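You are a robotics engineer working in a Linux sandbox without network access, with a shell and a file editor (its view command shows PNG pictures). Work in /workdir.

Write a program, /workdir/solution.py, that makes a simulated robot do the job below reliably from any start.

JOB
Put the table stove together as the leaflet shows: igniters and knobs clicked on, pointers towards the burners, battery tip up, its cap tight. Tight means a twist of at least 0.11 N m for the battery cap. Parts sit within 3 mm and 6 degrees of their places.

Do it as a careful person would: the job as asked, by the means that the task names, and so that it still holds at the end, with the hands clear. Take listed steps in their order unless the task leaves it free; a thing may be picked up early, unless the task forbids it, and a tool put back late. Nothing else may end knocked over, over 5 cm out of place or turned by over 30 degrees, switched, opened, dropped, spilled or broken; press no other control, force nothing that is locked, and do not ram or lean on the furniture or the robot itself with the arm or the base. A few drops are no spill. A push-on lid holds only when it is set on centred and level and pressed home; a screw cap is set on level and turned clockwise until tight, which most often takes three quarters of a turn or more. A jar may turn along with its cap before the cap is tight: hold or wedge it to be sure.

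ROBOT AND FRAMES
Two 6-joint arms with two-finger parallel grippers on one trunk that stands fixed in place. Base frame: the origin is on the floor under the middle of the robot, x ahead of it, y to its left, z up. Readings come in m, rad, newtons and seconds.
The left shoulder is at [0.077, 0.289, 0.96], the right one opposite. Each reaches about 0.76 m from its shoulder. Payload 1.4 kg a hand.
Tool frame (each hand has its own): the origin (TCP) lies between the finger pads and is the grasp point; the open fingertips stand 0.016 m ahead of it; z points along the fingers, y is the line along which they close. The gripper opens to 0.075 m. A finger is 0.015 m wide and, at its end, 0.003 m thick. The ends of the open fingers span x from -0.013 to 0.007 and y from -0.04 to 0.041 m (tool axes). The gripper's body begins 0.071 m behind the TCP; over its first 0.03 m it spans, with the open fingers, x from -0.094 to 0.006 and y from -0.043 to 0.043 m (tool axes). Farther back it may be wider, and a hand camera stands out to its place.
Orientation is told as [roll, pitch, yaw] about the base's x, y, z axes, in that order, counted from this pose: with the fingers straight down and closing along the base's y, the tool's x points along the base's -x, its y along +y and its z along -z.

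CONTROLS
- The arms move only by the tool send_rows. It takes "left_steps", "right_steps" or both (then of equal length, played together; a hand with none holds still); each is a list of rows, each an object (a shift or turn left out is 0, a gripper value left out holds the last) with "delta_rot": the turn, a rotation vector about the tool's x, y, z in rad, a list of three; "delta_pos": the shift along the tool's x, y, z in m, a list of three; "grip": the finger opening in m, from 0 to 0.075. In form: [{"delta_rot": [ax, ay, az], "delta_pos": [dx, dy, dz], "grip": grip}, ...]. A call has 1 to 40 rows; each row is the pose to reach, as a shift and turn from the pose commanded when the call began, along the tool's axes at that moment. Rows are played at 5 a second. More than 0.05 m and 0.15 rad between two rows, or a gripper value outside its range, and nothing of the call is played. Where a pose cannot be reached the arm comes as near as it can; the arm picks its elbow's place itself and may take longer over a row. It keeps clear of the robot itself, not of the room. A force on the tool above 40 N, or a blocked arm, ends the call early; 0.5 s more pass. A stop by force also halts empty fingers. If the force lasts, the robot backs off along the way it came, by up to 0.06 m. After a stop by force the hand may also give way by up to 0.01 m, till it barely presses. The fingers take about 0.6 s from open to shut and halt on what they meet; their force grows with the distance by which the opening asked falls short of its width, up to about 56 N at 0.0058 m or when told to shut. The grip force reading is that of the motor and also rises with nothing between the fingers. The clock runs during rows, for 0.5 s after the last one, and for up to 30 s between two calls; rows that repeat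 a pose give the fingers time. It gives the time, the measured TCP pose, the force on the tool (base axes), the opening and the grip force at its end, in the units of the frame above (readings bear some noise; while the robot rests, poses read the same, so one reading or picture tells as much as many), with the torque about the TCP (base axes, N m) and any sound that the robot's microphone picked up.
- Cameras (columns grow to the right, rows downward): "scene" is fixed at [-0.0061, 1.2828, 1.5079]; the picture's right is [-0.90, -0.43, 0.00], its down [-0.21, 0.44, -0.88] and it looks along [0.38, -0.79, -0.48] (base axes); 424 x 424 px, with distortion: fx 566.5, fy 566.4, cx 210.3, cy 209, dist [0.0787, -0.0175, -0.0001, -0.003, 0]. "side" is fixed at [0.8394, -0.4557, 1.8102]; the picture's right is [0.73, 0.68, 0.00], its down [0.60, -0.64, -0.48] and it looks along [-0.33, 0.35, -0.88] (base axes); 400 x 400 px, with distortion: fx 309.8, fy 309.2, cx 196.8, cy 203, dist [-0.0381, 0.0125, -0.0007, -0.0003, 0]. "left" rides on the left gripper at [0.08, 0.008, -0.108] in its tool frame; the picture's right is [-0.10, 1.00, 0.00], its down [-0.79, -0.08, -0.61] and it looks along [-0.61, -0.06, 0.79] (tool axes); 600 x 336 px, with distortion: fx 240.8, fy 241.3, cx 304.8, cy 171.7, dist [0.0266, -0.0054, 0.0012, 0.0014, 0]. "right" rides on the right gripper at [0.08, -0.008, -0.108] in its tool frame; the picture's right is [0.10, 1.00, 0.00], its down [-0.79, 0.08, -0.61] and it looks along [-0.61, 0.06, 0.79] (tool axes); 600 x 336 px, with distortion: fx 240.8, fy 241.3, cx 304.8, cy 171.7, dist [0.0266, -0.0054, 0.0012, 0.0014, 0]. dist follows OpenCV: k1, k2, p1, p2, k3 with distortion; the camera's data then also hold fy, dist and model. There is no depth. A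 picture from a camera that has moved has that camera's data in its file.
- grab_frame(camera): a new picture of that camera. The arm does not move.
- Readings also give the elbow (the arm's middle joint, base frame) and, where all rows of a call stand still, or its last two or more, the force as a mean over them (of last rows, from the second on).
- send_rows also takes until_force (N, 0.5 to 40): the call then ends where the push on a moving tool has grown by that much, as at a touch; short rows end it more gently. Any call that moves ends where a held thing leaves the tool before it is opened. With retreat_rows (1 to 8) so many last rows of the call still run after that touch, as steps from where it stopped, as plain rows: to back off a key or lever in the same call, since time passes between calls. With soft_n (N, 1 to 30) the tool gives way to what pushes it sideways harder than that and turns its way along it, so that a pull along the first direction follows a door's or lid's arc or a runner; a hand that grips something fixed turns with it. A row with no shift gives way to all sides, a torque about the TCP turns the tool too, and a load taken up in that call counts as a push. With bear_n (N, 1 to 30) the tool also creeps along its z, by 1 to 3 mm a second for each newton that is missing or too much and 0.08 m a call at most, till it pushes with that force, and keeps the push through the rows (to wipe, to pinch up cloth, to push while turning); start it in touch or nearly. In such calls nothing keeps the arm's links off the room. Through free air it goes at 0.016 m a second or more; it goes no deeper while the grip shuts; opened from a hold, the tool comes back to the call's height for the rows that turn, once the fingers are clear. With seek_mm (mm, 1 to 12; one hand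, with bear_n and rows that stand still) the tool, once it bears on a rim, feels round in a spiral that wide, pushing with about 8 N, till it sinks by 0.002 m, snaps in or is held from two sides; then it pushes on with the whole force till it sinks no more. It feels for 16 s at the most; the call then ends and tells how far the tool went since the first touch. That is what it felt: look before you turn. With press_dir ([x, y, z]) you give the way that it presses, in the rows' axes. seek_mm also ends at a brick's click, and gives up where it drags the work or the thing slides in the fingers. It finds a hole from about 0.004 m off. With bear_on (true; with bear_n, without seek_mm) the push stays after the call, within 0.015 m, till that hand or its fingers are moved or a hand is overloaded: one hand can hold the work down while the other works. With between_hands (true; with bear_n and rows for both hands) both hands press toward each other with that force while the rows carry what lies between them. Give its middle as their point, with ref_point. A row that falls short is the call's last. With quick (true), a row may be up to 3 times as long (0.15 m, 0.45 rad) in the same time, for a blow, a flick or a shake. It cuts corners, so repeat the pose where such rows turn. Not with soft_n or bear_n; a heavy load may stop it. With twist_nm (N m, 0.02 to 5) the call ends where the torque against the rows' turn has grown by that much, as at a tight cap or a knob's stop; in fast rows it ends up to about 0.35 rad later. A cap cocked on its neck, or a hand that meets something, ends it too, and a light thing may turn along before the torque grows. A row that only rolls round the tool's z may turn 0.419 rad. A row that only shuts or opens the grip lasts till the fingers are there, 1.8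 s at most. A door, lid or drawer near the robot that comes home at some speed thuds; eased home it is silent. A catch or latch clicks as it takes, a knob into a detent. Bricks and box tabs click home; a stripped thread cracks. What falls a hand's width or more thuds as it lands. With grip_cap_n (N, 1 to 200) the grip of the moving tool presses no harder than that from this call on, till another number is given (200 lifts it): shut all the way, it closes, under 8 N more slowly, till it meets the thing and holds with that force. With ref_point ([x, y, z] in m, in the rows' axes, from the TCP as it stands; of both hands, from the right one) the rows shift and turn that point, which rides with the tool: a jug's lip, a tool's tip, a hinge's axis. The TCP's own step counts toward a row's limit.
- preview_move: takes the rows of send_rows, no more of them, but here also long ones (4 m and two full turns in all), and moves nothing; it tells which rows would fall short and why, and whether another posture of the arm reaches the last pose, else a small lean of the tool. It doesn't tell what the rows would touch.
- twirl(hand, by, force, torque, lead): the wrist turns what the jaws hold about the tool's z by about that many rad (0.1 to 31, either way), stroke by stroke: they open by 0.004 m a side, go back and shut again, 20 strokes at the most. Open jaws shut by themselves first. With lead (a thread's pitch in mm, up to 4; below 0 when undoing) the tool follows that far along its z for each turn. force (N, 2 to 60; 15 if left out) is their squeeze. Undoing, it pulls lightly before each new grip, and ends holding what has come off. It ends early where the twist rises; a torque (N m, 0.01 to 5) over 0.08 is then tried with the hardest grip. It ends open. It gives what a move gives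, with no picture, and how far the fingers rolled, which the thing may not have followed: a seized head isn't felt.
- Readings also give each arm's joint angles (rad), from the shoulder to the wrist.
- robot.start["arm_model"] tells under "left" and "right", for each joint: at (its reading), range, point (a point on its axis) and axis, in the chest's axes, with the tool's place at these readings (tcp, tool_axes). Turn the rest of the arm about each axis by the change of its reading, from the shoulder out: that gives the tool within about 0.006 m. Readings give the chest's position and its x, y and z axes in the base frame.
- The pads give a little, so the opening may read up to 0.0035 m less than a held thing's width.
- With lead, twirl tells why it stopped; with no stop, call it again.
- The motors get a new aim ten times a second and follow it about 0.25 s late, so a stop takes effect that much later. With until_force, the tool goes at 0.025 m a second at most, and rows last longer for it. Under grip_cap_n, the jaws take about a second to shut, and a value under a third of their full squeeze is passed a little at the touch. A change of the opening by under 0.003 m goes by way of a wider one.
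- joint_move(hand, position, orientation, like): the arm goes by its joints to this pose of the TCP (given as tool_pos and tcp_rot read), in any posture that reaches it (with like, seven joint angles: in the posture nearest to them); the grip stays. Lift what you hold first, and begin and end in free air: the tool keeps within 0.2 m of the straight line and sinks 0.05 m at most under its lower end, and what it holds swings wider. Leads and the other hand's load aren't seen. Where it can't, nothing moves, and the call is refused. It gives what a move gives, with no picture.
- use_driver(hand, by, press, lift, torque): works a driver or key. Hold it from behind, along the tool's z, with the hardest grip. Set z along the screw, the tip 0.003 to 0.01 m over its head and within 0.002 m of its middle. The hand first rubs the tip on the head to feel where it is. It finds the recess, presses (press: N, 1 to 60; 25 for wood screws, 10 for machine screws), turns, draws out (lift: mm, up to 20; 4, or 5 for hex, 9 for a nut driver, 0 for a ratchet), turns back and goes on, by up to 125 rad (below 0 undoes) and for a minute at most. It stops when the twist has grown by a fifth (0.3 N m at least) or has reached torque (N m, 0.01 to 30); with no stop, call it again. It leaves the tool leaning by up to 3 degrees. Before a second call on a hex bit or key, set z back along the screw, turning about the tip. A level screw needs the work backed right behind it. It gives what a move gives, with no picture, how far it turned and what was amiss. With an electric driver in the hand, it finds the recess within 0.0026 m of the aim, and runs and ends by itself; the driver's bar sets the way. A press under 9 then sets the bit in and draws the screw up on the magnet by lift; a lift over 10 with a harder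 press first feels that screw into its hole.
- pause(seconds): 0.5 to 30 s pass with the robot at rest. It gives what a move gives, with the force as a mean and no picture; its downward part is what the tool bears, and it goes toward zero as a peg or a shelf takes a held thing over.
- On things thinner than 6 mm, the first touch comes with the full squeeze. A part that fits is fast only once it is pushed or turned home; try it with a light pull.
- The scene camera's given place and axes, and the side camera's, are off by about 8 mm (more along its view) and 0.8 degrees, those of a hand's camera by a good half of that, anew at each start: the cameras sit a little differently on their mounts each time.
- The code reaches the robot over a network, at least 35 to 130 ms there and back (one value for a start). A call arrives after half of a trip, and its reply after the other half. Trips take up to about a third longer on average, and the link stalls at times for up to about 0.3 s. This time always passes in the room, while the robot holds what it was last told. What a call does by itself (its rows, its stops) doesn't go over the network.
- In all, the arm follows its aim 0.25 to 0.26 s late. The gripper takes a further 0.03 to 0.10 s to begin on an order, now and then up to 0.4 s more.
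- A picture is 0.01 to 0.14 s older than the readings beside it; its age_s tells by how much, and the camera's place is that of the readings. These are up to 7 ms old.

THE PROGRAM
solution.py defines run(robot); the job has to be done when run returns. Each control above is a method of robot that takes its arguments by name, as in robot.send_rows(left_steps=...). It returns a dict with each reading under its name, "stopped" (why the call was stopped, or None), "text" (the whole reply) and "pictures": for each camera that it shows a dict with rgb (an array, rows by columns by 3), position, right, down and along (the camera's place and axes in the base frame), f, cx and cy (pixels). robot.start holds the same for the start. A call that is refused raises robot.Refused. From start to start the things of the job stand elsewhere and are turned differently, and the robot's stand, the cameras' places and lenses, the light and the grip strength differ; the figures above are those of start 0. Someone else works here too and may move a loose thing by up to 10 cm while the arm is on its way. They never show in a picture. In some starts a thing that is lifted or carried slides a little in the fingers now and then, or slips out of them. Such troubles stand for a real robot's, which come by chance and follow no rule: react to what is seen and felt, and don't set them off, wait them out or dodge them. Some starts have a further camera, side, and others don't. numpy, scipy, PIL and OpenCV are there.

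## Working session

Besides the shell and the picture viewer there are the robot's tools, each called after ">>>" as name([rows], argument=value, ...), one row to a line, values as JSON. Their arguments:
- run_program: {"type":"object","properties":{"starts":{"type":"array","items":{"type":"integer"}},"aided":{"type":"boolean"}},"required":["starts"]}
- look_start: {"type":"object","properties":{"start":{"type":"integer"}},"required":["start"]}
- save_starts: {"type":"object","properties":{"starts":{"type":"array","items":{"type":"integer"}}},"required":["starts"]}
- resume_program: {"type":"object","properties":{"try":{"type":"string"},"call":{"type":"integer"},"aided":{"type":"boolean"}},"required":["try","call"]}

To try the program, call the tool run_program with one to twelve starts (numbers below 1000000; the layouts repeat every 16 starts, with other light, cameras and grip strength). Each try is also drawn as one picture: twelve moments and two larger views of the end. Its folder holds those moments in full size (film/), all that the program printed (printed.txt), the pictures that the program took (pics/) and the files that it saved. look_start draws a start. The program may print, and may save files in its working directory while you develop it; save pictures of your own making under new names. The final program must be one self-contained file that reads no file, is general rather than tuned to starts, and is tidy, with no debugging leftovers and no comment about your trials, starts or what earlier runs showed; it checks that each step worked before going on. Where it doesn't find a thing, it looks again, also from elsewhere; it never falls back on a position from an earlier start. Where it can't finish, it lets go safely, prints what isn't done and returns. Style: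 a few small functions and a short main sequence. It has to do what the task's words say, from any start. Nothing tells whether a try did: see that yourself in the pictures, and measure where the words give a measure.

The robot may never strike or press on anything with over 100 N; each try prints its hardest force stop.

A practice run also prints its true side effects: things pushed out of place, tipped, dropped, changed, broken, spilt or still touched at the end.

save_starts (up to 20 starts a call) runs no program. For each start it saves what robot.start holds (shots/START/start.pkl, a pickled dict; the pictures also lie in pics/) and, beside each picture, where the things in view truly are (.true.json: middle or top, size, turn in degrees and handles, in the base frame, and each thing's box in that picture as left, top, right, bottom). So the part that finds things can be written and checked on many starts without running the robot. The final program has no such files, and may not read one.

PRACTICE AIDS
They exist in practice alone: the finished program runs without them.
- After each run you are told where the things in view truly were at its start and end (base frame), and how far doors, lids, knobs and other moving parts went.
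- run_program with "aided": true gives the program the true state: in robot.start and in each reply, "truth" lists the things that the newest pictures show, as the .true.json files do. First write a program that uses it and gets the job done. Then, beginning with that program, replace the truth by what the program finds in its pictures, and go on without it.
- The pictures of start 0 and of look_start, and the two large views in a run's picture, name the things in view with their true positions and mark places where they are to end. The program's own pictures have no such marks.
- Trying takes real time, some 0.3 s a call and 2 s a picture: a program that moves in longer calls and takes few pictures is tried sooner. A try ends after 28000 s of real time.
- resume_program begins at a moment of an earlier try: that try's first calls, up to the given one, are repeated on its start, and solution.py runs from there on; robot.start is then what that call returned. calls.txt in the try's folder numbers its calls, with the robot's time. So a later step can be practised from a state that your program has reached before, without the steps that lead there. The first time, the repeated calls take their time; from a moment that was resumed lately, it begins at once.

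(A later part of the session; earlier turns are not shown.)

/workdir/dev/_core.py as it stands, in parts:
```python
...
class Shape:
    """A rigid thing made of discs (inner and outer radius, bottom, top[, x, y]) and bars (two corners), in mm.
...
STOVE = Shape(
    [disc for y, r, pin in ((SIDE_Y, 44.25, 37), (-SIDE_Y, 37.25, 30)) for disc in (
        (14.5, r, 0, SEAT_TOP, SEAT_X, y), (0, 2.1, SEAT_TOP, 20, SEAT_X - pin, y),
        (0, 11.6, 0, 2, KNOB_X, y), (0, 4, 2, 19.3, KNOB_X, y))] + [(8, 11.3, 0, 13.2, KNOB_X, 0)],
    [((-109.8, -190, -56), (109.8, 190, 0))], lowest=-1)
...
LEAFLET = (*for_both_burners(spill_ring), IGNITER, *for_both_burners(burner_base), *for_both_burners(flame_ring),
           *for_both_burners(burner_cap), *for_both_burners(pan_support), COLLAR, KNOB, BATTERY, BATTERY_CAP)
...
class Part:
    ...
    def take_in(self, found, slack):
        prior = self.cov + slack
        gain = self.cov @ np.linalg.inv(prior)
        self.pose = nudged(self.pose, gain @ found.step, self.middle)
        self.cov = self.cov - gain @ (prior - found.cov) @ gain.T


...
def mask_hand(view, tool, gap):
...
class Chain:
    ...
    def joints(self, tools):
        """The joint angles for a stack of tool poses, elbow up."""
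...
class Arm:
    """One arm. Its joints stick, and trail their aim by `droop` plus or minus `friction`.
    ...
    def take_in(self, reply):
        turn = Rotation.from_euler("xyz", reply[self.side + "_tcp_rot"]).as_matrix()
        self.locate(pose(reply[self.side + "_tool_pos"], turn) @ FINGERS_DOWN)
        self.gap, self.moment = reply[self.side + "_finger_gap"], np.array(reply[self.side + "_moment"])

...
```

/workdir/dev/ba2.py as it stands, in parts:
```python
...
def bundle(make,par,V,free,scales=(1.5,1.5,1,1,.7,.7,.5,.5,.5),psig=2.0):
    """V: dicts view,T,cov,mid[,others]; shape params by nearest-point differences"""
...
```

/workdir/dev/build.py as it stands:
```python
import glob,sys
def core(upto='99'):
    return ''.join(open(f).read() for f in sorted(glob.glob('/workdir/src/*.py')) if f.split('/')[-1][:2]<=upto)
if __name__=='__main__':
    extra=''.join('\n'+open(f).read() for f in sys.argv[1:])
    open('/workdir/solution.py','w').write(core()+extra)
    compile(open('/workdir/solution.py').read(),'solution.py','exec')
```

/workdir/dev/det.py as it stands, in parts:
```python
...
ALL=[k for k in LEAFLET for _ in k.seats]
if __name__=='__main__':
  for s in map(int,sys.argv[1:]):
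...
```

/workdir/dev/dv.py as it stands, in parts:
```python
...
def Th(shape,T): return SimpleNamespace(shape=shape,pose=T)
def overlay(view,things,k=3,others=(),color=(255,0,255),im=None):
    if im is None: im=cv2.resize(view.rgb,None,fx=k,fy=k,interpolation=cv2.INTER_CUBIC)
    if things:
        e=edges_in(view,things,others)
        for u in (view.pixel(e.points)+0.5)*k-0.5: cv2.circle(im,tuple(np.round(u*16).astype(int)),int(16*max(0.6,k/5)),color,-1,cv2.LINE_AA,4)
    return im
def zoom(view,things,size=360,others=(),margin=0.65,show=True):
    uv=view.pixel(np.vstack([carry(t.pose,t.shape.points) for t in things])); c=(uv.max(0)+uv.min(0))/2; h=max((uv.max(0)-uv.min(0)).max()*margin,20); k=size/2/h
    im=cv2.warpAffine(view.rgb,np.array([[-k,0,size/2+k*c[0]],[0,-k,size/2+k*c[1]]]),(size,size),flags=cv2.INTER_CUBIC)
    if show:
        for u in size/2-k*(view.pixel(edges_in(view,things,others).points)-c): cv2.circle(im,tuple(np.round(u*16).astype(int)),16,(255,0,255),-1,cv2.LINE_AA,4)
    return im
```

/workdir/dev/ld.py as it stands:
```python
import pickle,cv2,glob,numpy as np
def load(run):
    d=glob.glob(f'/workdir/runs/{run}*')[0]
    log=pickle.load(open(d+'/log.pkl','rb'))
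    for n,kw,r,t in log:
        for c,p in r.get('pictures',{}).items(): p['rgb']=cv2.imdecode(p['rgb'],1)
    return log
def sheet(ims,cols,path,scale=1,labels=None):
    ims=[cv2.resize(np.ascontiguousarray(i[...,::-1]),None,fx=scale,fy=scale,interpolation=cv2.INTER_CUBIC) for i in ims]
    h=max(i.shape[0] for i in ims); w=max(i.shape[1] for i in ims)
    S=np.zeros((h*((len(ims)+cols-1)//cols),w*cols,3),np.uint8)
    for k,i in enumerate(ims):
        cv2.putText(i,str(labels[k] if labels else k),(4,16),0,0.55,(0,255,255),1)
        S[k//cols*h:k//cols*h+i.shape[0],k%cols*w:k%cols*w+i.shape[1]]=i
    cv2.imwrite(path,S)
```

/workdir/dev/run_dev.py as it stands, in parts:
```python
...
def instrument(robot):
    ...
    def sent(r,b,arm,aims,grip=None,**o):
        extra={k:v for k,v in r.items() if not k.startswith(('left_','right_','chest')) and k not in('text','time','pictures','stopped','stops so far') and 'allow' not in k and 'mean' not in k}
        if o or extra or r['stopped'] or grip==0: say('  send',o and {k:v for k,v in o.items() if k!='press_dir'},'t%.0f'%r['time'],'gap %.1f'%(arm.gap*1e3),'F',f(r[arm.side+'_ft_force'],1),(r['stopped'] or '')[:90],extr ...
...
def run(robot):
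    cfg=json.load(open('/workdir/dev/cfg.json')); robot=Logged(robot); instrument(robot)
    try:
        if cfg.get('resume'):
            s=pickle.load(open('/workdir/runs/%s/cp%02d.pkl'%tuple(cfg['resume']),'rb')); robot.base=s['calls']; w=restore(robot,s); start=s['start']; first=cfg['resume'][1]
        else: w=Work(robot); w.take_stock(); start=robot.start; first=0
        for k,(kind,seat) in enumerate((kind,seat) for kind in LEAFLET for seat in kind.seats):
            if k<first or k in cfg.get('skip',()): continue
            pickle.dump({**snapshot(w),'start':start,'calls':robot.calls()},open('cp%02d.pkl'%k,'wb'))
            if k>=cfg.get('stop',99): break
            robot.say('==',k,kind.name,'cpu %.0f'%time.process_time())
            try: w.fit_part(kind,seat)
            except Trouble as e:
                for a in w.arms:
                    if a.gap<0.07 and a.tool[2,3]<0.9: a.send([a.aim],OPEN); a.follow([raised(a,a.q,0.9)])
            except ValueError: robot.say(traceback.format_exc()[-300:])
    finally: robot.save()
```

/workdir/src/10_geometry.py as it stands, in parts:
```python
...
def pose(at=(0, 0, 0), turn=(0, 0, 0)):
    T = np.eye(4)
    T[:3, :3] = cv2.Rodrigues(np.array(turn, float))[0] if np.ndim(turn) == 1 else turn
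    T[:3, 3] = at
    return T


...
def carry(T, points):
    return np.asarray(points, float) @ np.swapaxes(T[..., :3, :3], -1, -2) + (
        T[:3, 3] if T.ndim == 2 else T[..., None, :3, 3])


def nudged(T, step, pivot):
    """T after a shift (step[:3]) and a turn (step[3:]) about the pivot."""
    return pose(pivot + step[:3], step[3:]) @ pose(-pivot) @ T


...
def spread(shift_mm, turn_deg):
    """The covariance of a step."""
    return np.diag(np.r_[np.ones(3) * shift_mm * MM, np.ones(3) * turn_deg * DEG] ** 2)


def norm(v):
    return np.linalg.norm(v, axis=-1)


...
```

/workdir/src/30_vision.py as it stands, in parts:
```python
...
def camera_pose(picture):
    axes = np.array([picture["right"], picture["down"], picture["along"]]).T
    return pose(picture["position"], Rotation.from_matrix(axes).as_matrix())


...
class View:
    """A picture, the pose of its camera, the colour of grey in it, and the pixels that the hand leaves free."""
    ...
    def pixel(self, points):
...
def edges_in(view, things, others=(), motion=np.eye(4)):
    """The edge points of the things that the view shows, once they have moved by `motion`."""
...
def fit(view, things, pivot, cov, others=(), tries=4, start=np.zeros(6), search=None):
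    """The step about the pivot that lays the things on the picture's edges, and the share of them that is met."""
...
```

```bash
cd /workdir; cut -c1-220 runs/008_start15/trace.txt | tail -n +18 | head -90
```

```text
25   stove 0.65 len 1623 sur 4.0 step -1.5 -1.7 -1.9
26   send {} t34 gap 74.9 F 0.1 -0.9 3.0  {'left hand out of reach, approached as far as the arm can': 'row 8 (row 8: joint 6 at its end (1 is at the shoulder); short by 0.026 m and 0.157 rad)'}
27   stove 0.51 len 1610 sur 3.9 step -1.7 -0.6 -1.2
31   stove 0.82 len 1452 sur 1.9 step 5.7 16.5 -5.1
35   stove 0.70 len 1394 sur 2.0 step -4.5 -1.7 -1.1
36   send {} t49 gap 74.9 F -6.7 -0.2 6.7 stopped in row 9 (left hand): the force on the tool passed its limit at 50 N (the readings {'stopped in row 9 (left hand)': 'the force on the tool passed its limit at 50 N (the r
38   stove 0.79 len 1665 sur 1.0 step 1.3 -0.6 -0.2
41   stove 0.83 len 1876 sur 2.5 step 1.0 0.8 2.7
43   stove 0.76 len 1151 sur 2.3 step 0.3 -1.3 -0.5
45   stove 0.79 len 1015 sur 1.3 step 0.2 -0.4 0.3
51   stove 0.73 len 1009 sur 2.8 step -0.6 2.0 0.2
53   stove 0.80 len 1523 sur 1.2 step -0.4 0.9 -0.2
55   stove 0.78 len 1534 sur 0.7 step 0.1 -0.5 0.1
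57   stove 0.89 len 515 sur 0.4 step 0.1 0.1 0.1
57 stock 14 scap:0.86 kknob:0.81 sring:0.79 kcoll:0.76 ssupp:0.71 kcoll:0.68 lring:0.66 bbatt:0.63 sring:0.61 lbase:0.58 sbase:0.56 bcap:0.52 iigni:0.49 iigni:0.38
57 == 0 large spill ring cpu 20
57 olution.py", line 1367, in run
    try: w.fit_part(kind,seat)
         ~~~~~~~~~~^^^^^^^^^^^
  File "solution.py", line 1279, in fit_part
    part = min((part for part in self.loose if part.kind is kind), key=lambda part: norm(part.middle - seat[:3, 3]))
ValueError: min() iterable argument is empty

57 == 1 small spill ring cpu 20
61   stove 0.64 len 897 sur 2.8 step 0.5 1.6 1.0
61  inspect 0.53 moved -0.4 0.2 3.1 z 748.4 tilt 0
63   recheck 0.63/0.63 sur 1.1 step 1.0 -0.3 0.9 | -0.0 0.2 0.0
67   settle 3 miss 0.2 0.7 0.9 | 0.4 -0.1 0.0
72   settle 4 miss -1.1 0.7 1.9 | 0.2 0.1 -0.1
73   recheck 0.59/0.59 sur 2.1 step -0.7 -0.6 -0.7 | -0.1 0.1 -0.1
74   settle 1 miss -0.8 0.6 1.4 | 0.4 0.0 -0.0
75   send {} t142 gap 2.8 F 4.0 -2.0 9.7  
76  picked right pitch 5 gap 2.8
77   send {} t146 gap 0.0 F 0.9 -0.3 1.9 stopped in row 7 (right hand): the held thing left the tool; the commanded pose is now the {'stopped in row 7 (right hand)': 'the held thing left the tool; the commanded pose is n
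78   held at 60.6 -174.7 154.7 tilt 5.0 gap 0.0
78   load 0.05/0.17 sur 1.3 step -0.1 -0.1 -0.1 | -2.4 -0.2 -0.2
82   settle 4 miss 5.1 -2.1 -10.5 | -0.2 -0.2 0.3
83   stove 0.71 len 1527 sur 1.7 step -0.1 -1.2 0.0
83   held at 5.5 -1.6 9.5 tilt 0.4 gap 0.0
83   load 0.28/0.28 sur 2.3 step -0.5 0.1 -2.1 | -0.3 1.7 0.0
87   settle 4 miss 0.4 -0.8 -5.0 | -0.2 0.2 0.5
89   stove 0.57 len 1575 sur 4.2 step 0.2 1.1 -0.7
89   held at 7.5 -1.8 8.6 tilt 1.4 gap 0.0
90   send {'bear_n': 8, 'seek_mm': 4} t182 gap 0.0 F 3.7 -0.8 10.0  {'the right tool went since the first touch': [0.0001, -0.0003, -0.0001]}
91   stove 0.59 len 1616 sur 3.0 step -0.2 0.4 -1.0
91   held at 10.5 -2.2 0.2 tilt 2.5 gap 0.0
94   stove 0.72 len 1457 sur 2.1 step -0.2 0.2 0.6
94  placed True 11.7 -3.5 1.4 tilt 3.0 droop 6.6 -15.3 -7.4 19.6 10.5 0.9 fr 15.4 45.9 30.6 27.2 25.5 20.7
94 == 2 igniter cpu 22
96   send {} t195 gap 74.9 F -8.6 9.1 -1.7  {'left hand out of reach, approached as far as the arm can': 'row 19 (row 19: the arm would meet the other arm; short by 0.013 m and 0.035 rad)'}
97   stove 0.67 len 1688 sur 3.8 step 1.9 0.8 -0.2
99  inspect 0.46 moved 1.0 2.7 2.9 z 744.2 tilt 0
101   recheck 0.00/0.00 sur 0.0 step 0.0 0.0 0.0 | 0.0 0.0 0.0
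101 TROUBLE pick it has been moved
103 == 3 igniter cpu 24
104   send {} t211 gap 75.1 F 3.1 4.9 3.0  {'left hand out of reach, approached as far as the arm can': 'row 12 (row 12: joint 4 at its end (1 is at the shoulder); short by 0.01 m and 0.017 rad)'}
107   send {} t216 gap 75.1 F 1.9 4.4 2.9  {'left hand out of reach, approached as far as the arm can': 'row 1 (row 1: joint 4 at its end (1 is at the shoulder); short by 0.008 m and 0.07 rad)'}
108   send {} t218 gap 75.0 F 3.5 3.3 -2.1  {'right hand out of reach, approached as far as the arm can': "row 9 (row 9: the arm would meet the robot's body; short by 0.002 m and 0.087 rad)"}
109   stove 0.67 len 461 sur 2.4 step 1.0 -0.5 0.7
109  inspect 0.56 moved -2.6 -1.0 -5.7 z 738.5 tilt 0
110   send {} t220 gap 75.1 F 1.8 4.3 3.0  {'left hand out of reach, approached as far as the arm can': 'row 1 (row 1: joint 4 at its end (1 is at the shoulder); short by 0.009 m and 0.07 rad)'}
112   recheck 0.00/0.01 sur 0.2 step -0.1 0.2 -0.3 | -0.0 0.0 -0.0
112 TROUBLE pick it has been moved
114 == 4 large burner base cpu 26
115   send {} t228 gap 75.1 F 0.5 -2.9 -0.7  {'right hand out of reach, approached as far as the arm can': 'row 3 (row 3: joint 6 at its end (1 is at the shoulder); short by 0.003 m and 0.052 rad)'}
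116   send {} t229 gap 75.1 F 3.0 4.0 3.3  {'left hand out of reach, approached as far as the arm can': 'row 1 (row 1: joint 4 at its end (1 is at the shoulder); short by 0.007 m and 0.07 rad)'}
118   send {} t230 gap 75.1 F 0.9 -4.5 -0.7  {'right hand out of reach, approached as far as the arm can': 'row 1 (row 1: joint 6 at its end (1 is at the shoulder); short by 0.008 m and 0.14 rad)'}
119   send {} t231 gap 75.1 F 1.8 4.6 2.6  {'left hand out of reach, approached as far as the arm can': 'row 1 (row 1: joint 4 at its end (1 is at the shoulder); short by 0.021 m and 0.122 rad)'}
120 TROUBLE inspect it is not where it was
120 == 5 small burner base cpu 27
121   send {} t232 gap 75.1 F 2.3 4.7 3.1  {'left hand out of reach, approached as far as the arm can': 'row 1 (row 1: joint 4 at its end (1 is at the shoulder); short by 0.043 m and 0.087 rad)'}
122   send {} t233 gap 75.1 F -0.2 -2.3 0.0  {'right hand out of reach, approached as far as the arm can': 'row 1 (row 1: joint 6 at its end (1 is at the shoulder); short by 0.008 m and 0.14 rad)'}
123   stove 0.61 len 1420 sur 1.3 step 0.5 0.7 0.6
124   send {} t234 gap 75.1 F 1.3 3.7 3.2  {'left hand out of reach, approached as far as the arm can': 'row 1 (row 1: joint 4 at its end (1 is at the shoulder); short by 0.006 m and 0.052 rad)'}
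125   send {} t235 gap 75.1 F 0.5 -0.3 0.0  {'right hand out of reach, approached as far as the arm can': 'row 1 (row 1: joint 6 at its end (1 is at the shoulder); short by 0.044 m and 0.07 rad)'}
126   stove 0.60 len 1425 sur 2.1 step -0.1 0.6 0.2
126 TROUBLE inspect it is not where it was
```

```bash
cd /workdir; cat > dev/jt.py <<'E'
from dv import *
log=load(sys.argv[1]); lo,hi=int(sys.argv[2]),int(sys.argv[3]); st=log[0][2]; arms={s:Arm(SimpleNamespace(start=st),s) for s in('left','right')}; k=0
for n,kw,r,t in log[1:]:
    if n=='note': continue
    k+=1
    if n=='send_rows':
        for s,a in arms.items():
            if s+'_steps' in kw:
                rows=[a.aim@pose(x['delta_pos'],x['delta_rot']) for x in kw[s+'_steps']]; a.aim=None if r['stopped'] or 'bear_n' in kw else rows[-1]; a.take_in(r)
                if lo<=k<=hi:
                    print(k,s[0],len(rows),a.reading[:3,3],'q',a.q,'trail',(a.trail*1e3).round())
                    if len(sys.argv)>4: print(np.c_[a.chain.joints(np.array(rows)),np.array(rows)[:,:3,3]])
E
python dev/jt.py 008_start15 1 38; python dev/jt.py 008_start15 26 26 v; sed -n 1,30p runs/008_start15/calls.txt | head -3
```

```text
1 r 8 [ 0.23 -0.12  1.01] q [0.79 0.05 1.64 1.41 1.57 0.01] trail [ -5. -23.  23.   9.  14. -23.]
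2 l 7 [0.46 0.03 0.96] q [0.59 0.88 0.65 1.35 1.58 0.03] trail [ -1.  26. -20.  -9. -19. -23.]
4 l 12 [ 0.44 -0.03  0.89] q [0.69 1.07 0.58 1.42 1.72 1.05] trail [ 11.  10.  -5. -23.  12.  15.]
6 l 22 [ 0.42 -0.01  0.89] q [ 0.82  1.    0.76  1.39  1.67 -1.09] trail [  29.  -53.   50.  -17.  -19. -346.]
8 l 14 [ 0.4 -0.   0.9] q [ 0.8   0.68  1.25  0.97  1.7  -0.25] trail [ -30. -334.  454. -438. -121.  295.]
10 l 16 [ 0.4 -0.   0.9] q [ 0.79  0.68  1.25  0.96  1.69 -0.25] trail [-525. -676.  697.  313.   41. -875.]
12 l 20 [ 0.4 -0.   0.9] q [ 0.79  0.68  1.26  0.96  1.69 -0.25] trail [-344. -228.  194.  468. -196.  650.]
14 l 15 [ 0.4 -0.   0.9] q [ 0.79  0.68  1.26  0.96  1.69 -0.25] trail [-294.   72. -359.  443.   11. -753.]
16 l 26 [ 0.4 -0.   0.9] q [ 0.79  0.68  1.26  0.96  1.7  -0.25] trail [-695.   23. -309.  443. -300. 1599.]
18 l 31 [0.37 0.13 0.82] q [ 0.61  0.22  2.42  0.13  1.55 -2.02] trail [ -662.   474. -1470.  1274.   187.   624.]
20 l 40 [0.37 0.13 0.82] q [ 0.61  0.21  2.44  0.1   1.55 -2.04] trail [ -735.   333. -1248.  1163.    29.  2224.]
21 l 11 [0.36 0.04 0.82] q [ 0.85  0.38  2.12  0.21  1.68 -0.9 ] trail [-1200.   369. -1217.  1195.  -108.  1802.]
23 l 40 [0.39 0.13 0.81] q [ 0.47  0.29  2.38  0.08  1.35 -2.05] trail [ -610.   179. -1032.  1124.   173.  2207.]
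24 l 10 [0.46 0.02 0.88] q [ 0.66  0.64  1.4   0.71  1.54 -0.82] trail [-1315.   -42.  -254.   700.   -85.  1515.]
26 l 37 [0.41 0.14 0.81] q [ 0.4   0.34  2.26  0.23  1.27 -2.04] trail [-786. -121. -549. 1160.  369. 1656.]
28 l 40 [0.41 0.14 0.81] q [ 0.4   0.34  2.26  0.23  1.28 -2.05] trail [-1086.  -293.  -573.  1089.   281.  1885.]
29 l 4 [0.42 0.16 0.81] q [ 0.39  0.36  2.18  0.3   1.34 -1.8 ] trail [-1174.  -310.  -534.  1107.   229.  1800.]
30 r 10 [ 0.46 -0.03  0.96] q [0.6  0.87 0.66 1.36 1.58 0.02] trail [ -0.  24. -50.  -3.  -8.  -1.]
32 l 40 [0.4  0.17 0.79] q [ 0.35  0.37  2.26  0.26  1.32 -2.02] trail [-629. -317. -615. 1031.  163. 1255.]
33 l 12 [0.51 0.24 0.81] q [ 0.15  0.67  1.67  0.51  1.38 -0.96] trail [-926. -611.  -18.  893.  191.  964.]
34 r 15 [ 0.43 -0.1   0.89] q [ 0.68  0.8   1.15  1.3   1.78 -1.02] trail [ -9.  21.   9. -19.  16. -11.]
36 l 37 [0.45 0.18 0.78] q [ 0.44  0.48  2.28 -0.1   1.66 -1.64] trail [0. 0. 0. 0. 0. 0.]
37 r 22 [ 0.46 -0.13  0.9 ] q [0.27 0.7  1.23 1.2  1.47 1.19] trail [-13. -13.  11. -24.  -1.   9.]
26 l 37 [0.41 0.14 0.81] q [ 0.4   0.34  2.26  0.23  1.27 -2.04] trail [-786. -121. -549. 1160.  369. 1656.]
[[-0.59  0.53  1.25  1.33  1.46  0.63  0.4   0.47  0.96]
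 [-0.52  0.47  1.33  1.27  1.46  0.56  0.4   0.45  0.96]
 [-0.45  0.43  1.4   1.22  1.47  0.49  0.41  0.42  0.96]
 [-0.38  0.39  1.46  1.17  1.47  0.42  0.41  0.4   0.95]
 [-0.3   0.35  1.51  1.12  1.48  0.36  0.41  0.38  0.95]
 [-0.22  0.33  1.55  1.08  1.48  0.3   0.42  0.35  0.95]
 [-0.15  0.31  1.58  1.04  1.49  0.23  0.42  0.33  0.95]
 [-0.07  0.29  1.6   1.    1.5   0.17  0.42  0.31  0.95]
 [ 0.01  0.29  1.62  0.97  1.51  0.11  0.43  0.28  0.95]
 [ 0.08  0.29  1.62  0.94  1.52  0.04  0.43  0.26  0.94]
 [ 0.16  0.3   1.62  0.91  1.52 -0.03  0.43  0.23  0.94]
 [ 0.23  0.31  1.62  0.88  1.53 -0.1   0.44  0.21  0.94]
 [ 0.29  0.33  1.6   0.86  1.54 -0.18  0.44  0.19  0.94]
 [ 0.36  0.35  1.58  0.84  1.54 -0.26  0.45  0.16  0.94]
 [ 0.42  0.38  1.56  0.82  1.55 -0.35  0.45  0.14  0.94]
 [ 0.47  0.41  1.52  0.81  1.55 -0.43  0.45  0.12  0.93]
 [ 0.52  0.45  1.48  0.8   1.55 -0.53  0.46  0.09  0.93]
 [ 0.57  0.49  1.43  0.8   1.55 -0.62  0.46  0.07  0.93]
 [ 0.61  0.54  1.37  0.8   1.54 -0.72  0.46  0.04  0.93]
 [ 0.65  0.59  1.31  0.81  1.54 -0.83  0.47  0.02  0.93]
 [ 0.65  0.58  1.21  0.92  1.54 -0.83  0.47  0.02  0.96]
 [ 0.65  0.57  1.12  1.02  1.54 -0.83  0.46  0.02  0.98]
 [ 0.61  0.55  1.16  1.03  1.55 -0.8   0.46  0.05  0.98]
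 [ 0.56  0.54  1.2   1.05  1.56 -0.77  0.46  0.08  0.97]
 [ 0.47  0.5   1.25  1.08  1.57 -0.73  0.47  0.12  0.97]
 [ 0.39  0.47  1.3   1.11  1.58 -0.69  0.46  0.17  0.96]
 [ 0.3   0.44  1.35  1.14  1.59 -0.66  0.45  0.21  0.96]
 [ 0.21  0.41  1.39  1.18  1.6  -0.62  0.44  0.25  0.96]
 [ 0.13  0.38  1.44  1.21  1.61 -0.58  0.42  0.28  0.96]
 [ 0.04  0.34  1.49  1.24  1.61 -0.55  0.4   0.32  0.96]
 [-0.05  0.31  1.54  1.27  1.62 -0.51  0.38  0.35  0.96]
 [-0.14  0.28  1.59  1.3   1.63 -0.47  0.35  0.37  0.96]
 [-0.22  0.25  1.63  1.33  1.64 -0.44  0.32  0.39  0.96]
 [-0.31  0.22  1.68  1.37  1.65 -0.4   0.3   0.41  0.96]
 [-0.4   0.18  1.73  1.4   1.66 -0.36  0.27  0.42  0.97]
 [-0.39  0.21  1.71  1.38  1.64 -0.38  0.28  0.42  0.96]
 [-0.39  0.21  1.71  1.38  1.64 -0.38  0.28  0.42  0.96]]
1 2.4 s send_rows
2 4.4 s send_rows
3 4.5 s grab_frame
```

View /workdir/runs/008_start15/film.png

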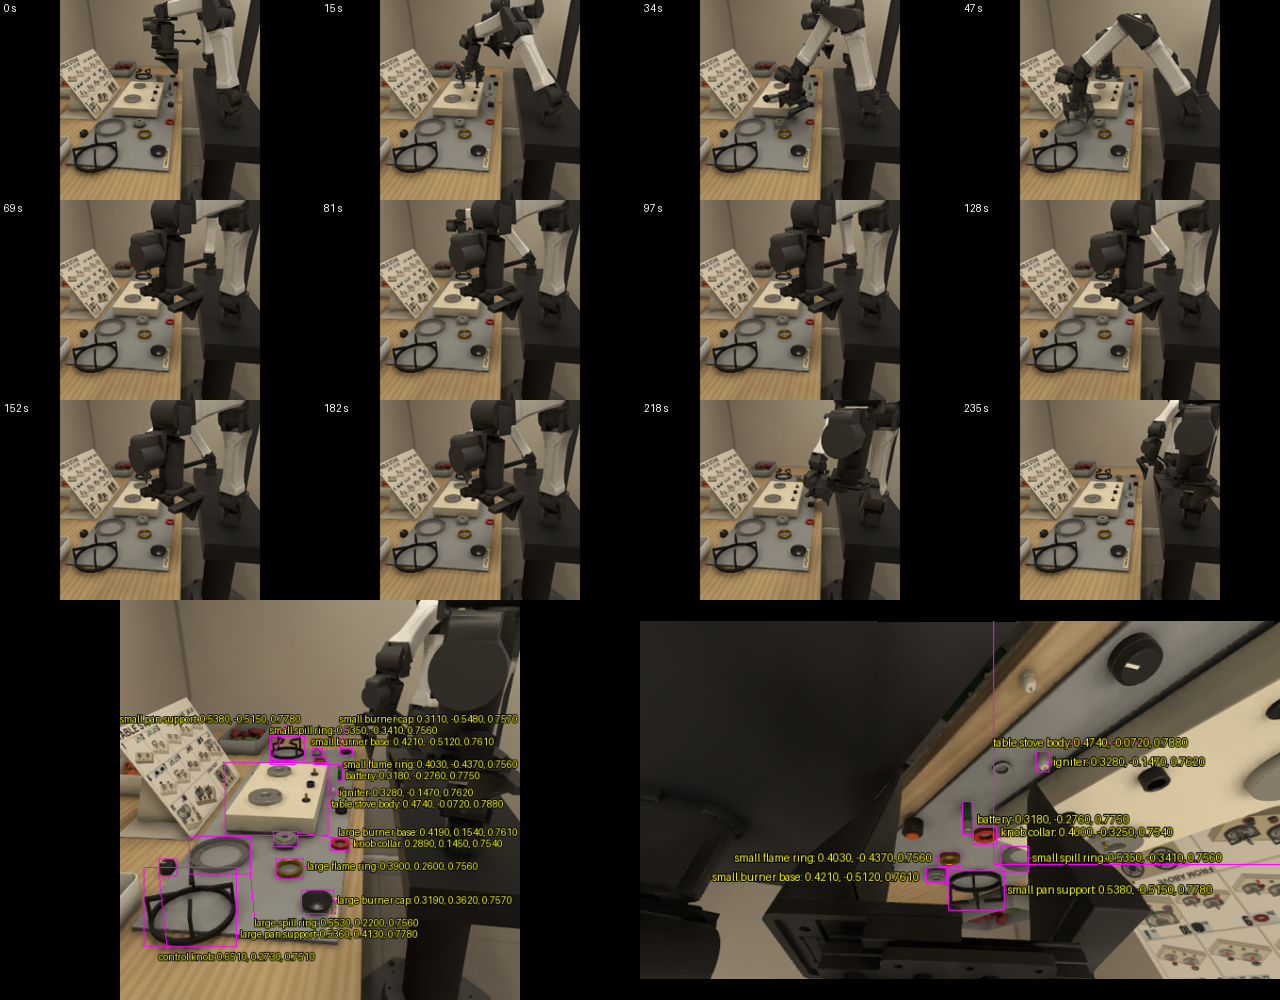

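```bash
cd /workdir; cat > dev/lk.py <<'E'
from dv import *
K={k.name:k.shape for k in LEAFLET}; K['stove']=STOVE
def looks(run):
    log=load(run); out={}; k=0; pic=None
    for n,kw,r,t in log[1:]:
        if n=='base': k=kw
        elif n!='note':
            k+=1
            if n=='grab_frame': pic=list(r['pictures'].values())[0]; kp=k; out[k]=SimpleNamespace(view=View(pic,camera_pose(pic)),things=[],tag=None)
        elif kw[0]=='look':
            _,side,cam,tool,gap,grey,things,tag=kw; v=View(pic,cam,grey); mask_hand(v,tool,gap); v.side,v.tool,v.gap=side,tool,gap
            d=dict([(f'{i}{a}',(a,T)) for i,(a,T) in enumerate(out[kp].things) if not(len(things)==1 and a==things[0][0] and norm(T[:3,3]-things[0][1][:3,3])<0.02)])
            out[kp]=SimpleNamespace(view=v,things=list(d.values())+things,tag=tag)
    return out
def crop(L,size=300,half=75,dots=True,at=(0,0,0.012)):
    v=L.view; k=size/2/half; c=v.pixel(carry(v.tool,at)) if hasattr(v,'tool') else np.array([305,205.])
    im=cv2.warpAffine(v.rgb,np.array([[-k,0,size/2+k*c[0]],[0,-k,size/2+k*c[1]]]),(size,size),flags=cv2.INTER_CUBIC)
    if dots and L.things:
        for u in size/2-k*(v.pixel(edges_in(v,[Th(K[a],T) for a,T in L.things]).points)-c): cv2.circle(im,tuple(np.round(u*16).astype(int)),13,(255,0,255),-1,cv2.LINE_AA,4)
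    return im
if __name__=='__main__':
    ims=[];lab=[]; half=int(os.environ.get('H',100)); size=int(os.environ.get('S',400))
    for spec in sys.argv[1:]:
        run,ks=spec.split(':'); A=looks(run)
        for r in ks.split(','):
            lo,hi=(r.split('-')*2)[:2]
            for k in A:
                if int(lo)<=k<=int(hi):
                    ims.append(crop(A[k],size,half,not os.environ.get('RAW')) if half else overlay(A[k].view,[Th(K[a],T) for a,T in A[k].things if not os.environ.get('RAW')],1)[::-1,::-1]); lab.append(k)
    sheet(ims,min(len(ims),1600//size if half else 3),'v/a.png',1,lab)
E
sed -i "s/robot.base=s\['calls'\];/robot.base=s['calls']; robot.log.append(('base',s['calls'],{},0));/" dev/run_dev.py
H=150 python dev/lk.py 008_start15:59-78; head -8 runs/008_start15/trace.txt | cut -c1-200; python dev/jt.py 008_start15 75 77 v
```

```text
3   stove 0.76 len 1753 sur 0.8 step 0.0 -0.0 -7.5
5   stove 0.74 len 2138 sur 1.9 step 1.8 -0.3 -0.6
6   send {} t12 gap 74.9 F 8.7 -8.0 1.9  {'left hand out of reach, approached as far as the arm can': 'row 19 (row 19: the arm would meet the other arm; short by 0.002 m and 0.07 rad)'}
7   stove 0.70 len 1511 sur 1.9 step -0.2 -0.3 1.5
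8   send {} t15 gap 74.9 F 7.3 -6.3 0.8  {'left hand out of reach, approached as far as the arm can': 'row 9 (row 9: the arm would meet the other arm; short by 0.009 m and 0.175 rad)'}
9   stove 0.77 len 1541 sur 1.0 step 0.4 -1.1 0.8
10   send {} t16 gap 74.9 F 6.1 -6.9 1.6  {'left hand out of reach, approached as far as the arm can': 'row 1 (row 1: the arm would meet the other arm; short by 0.006 m and 0.122 rad)'}
11   stove 0.74 len 1571 sur 2.4 step -0.5 -0.5 -0.1
75 r 1 [ 0.48 -0.35  0.77] q [-0.19  0.78  1.62  0.64  1.64  1.14] trail [  6.  64.   8. -27.  49.  -2.]
[[-0.19  0.83  1.63  0.61  1.69  1.14  0.47 -0.36  0.74]]
76 r 5 [ 0.48 -0.35  0.79] q [-0.19  0.72  1.61  0.7   1.64  1.14] trail [ -6. -12. -53.  17.  20.  -7.]
[[-0.19  0.78  1.61  0.64  1.68  1.13  0.48 -0.36  0.77]
 [-0.19  0.73  1.57  0.67  1.66  1.13  0.5  -0.36  0.79]
 [-0.19  0.72  1.56  0.69  1.66  1.13  0.5  -0.36  0.8 ]
 [-0.19  0.7   1.56  0.72  1.66  1.13  0.5  -0.36  0.81]
 [-0.19  0.7   1.56  0.72  1.66  1.13  0.5  -0.36  0.81]]
77 r 16 [ 0.5  -0.36  0.98] q [-0.19  0.61  1.05  1.32  1.64  1.14] trail [0. 0. 0. 0. 0. 0.]
[[-0.19  0.68  1.46  0.83  1.66  1.14  0.5  -0.36  0.84]
 [-0.19  0.66  1.35  0.96  1.66  1.14  0.51 -0.36  0.88]
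 [-0.19  0.64  1.24  1.09  1.66  1.14  0.51 -0.36  0.91]
 [-0.19  0.62  1.14  1.21  1.66  1.14  0.51 -0.36  0.95]
 [-0.19  0.6   1.03  1.34  1.66  1.14  0.5  -0.36  0.98]
 [-0.19  0.58  0.92  1.47  1.66  1.14  0.49 -0.36  1.01]
 [-0.08  0.55  1.02  1.41  1.69  1.18  0.49 -0.31  1.  ]
 [ 0.01  0.53  1.06  1.4   1.69  1.21  0.48 -0.27  1.  ]
 [ 0.11  0.5   1.1   1.39  1.69  1.24  0.47 -0.23  1.  ]
 [ 0.2   0.47  1.14  1.38  1.69  1.26  0.46 -0.2   1.  ]
 [ 0.19  0.51  1.22  1.31  1.68  1.26  0.46 -0.2   0.97]
 [ 0.19  0.56  1.27  1.25  1.66  1.25  0.46 -0.2   0.94]
 [ 0.19  0.57  1.39  1.11  1.66  1.25  0.46 -0.2   0.9 ]
 [ 0.19  0.58  1.51  0.98  1.66  1.25  0.46 -0.2   0.87]
 [ 0.19  0.6   1.64  0.84  1.66  1.25  0.45 -0.2   0.83]
 [ 0.19  0.6   1.64  0.84  1.66  1.25  0.45 -0.2   0.83]]
```

View /workdir/v/a.png

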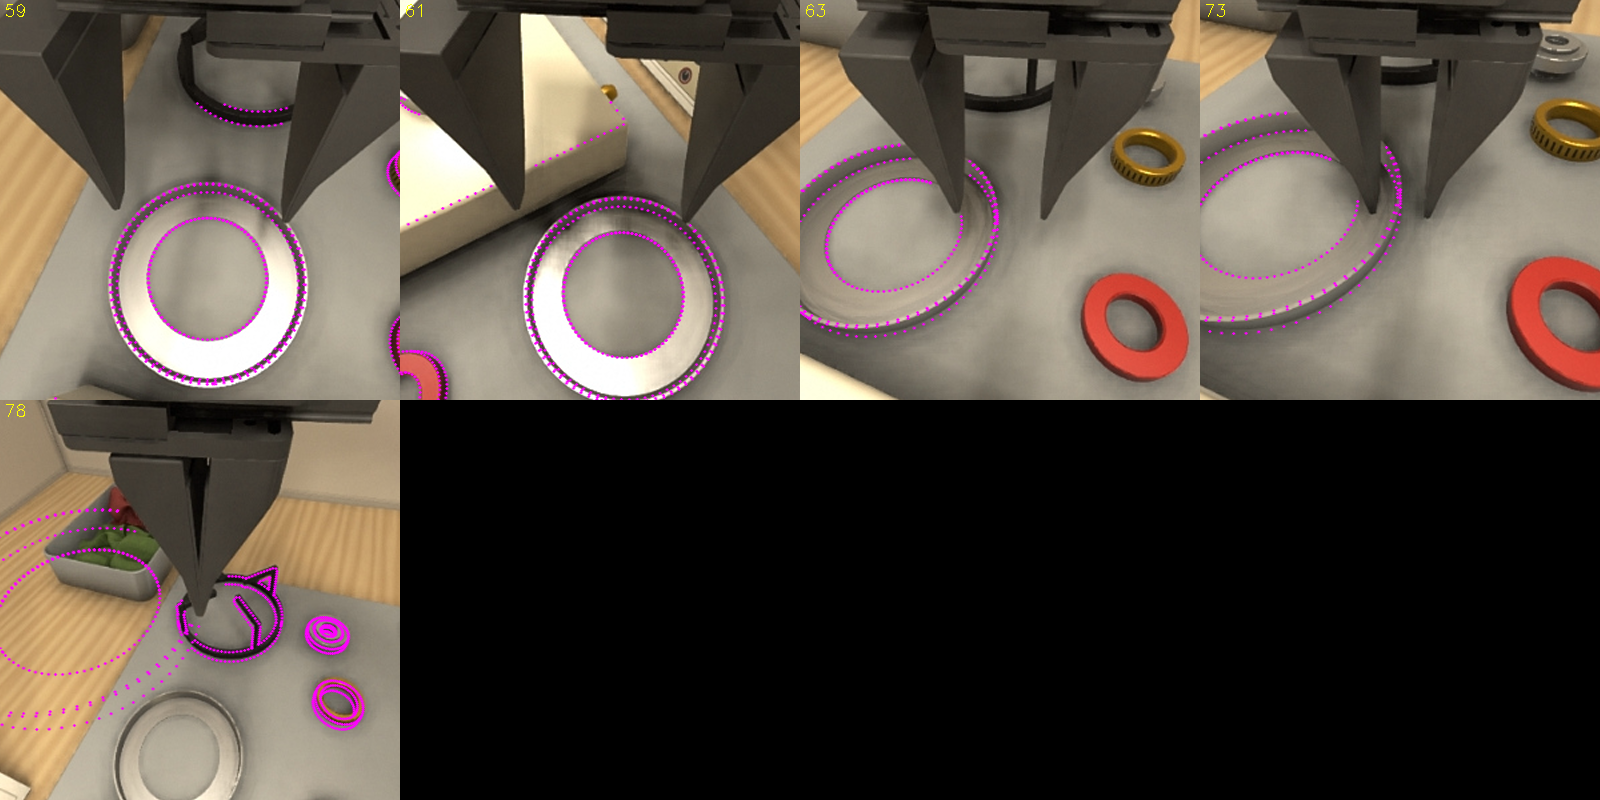

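```bash
cd /workdir; cat > dev/t.py <<'E'
from lk import *
from ba2 import bundle
A=looks('008_start15'); O=lambda p:type('o',(),p)
def make(p):
    g=O(p); return Shape([(g.ri,g.r,g.z1,g.h),(g.hole,g.rb,0,g.f)])
V=[dict(view=A[k].view,T=[T for a,T in A[73].things if a=='small spill ring'][0],cov=spread(4,1),mid=[0,0,.006]) for k in (59,61,63,73)]
for v in V: f=fit(v['view'],[Th(K['small spill ring'],v['T'])],v['T'][:3,3],spread(3,1)); v['T']=nudged(v['T'],f.step,v['T'][:3,3])
par=bundle(make,dict(ri=56.5,r=58,z1=12,h=12.7,hole=38,rb=54.5,f=1.),V,['ri','h','hole','rb','f'])
ims=[zoom(v['view'],[Th(make(par),v['T'])],520,show=s,margin=0.55) for s in (False,True) for v in V[1:]]
sheet(ims,3,'v/a.png')
s=pickle.load(open('runs/008_start15/cp01.pkl','rb')); print(s['mat'])
E
python dev/t.py
```

```text
{'ri': 56.17, 'h': 11.72, 'hole': 37.66, 'rb': 55.05, 'f': 0.09} q 0.827 n 4
[[[ 0.27 -0.59  0.74]
  [ 0.63  0.23  0.75]]]
```

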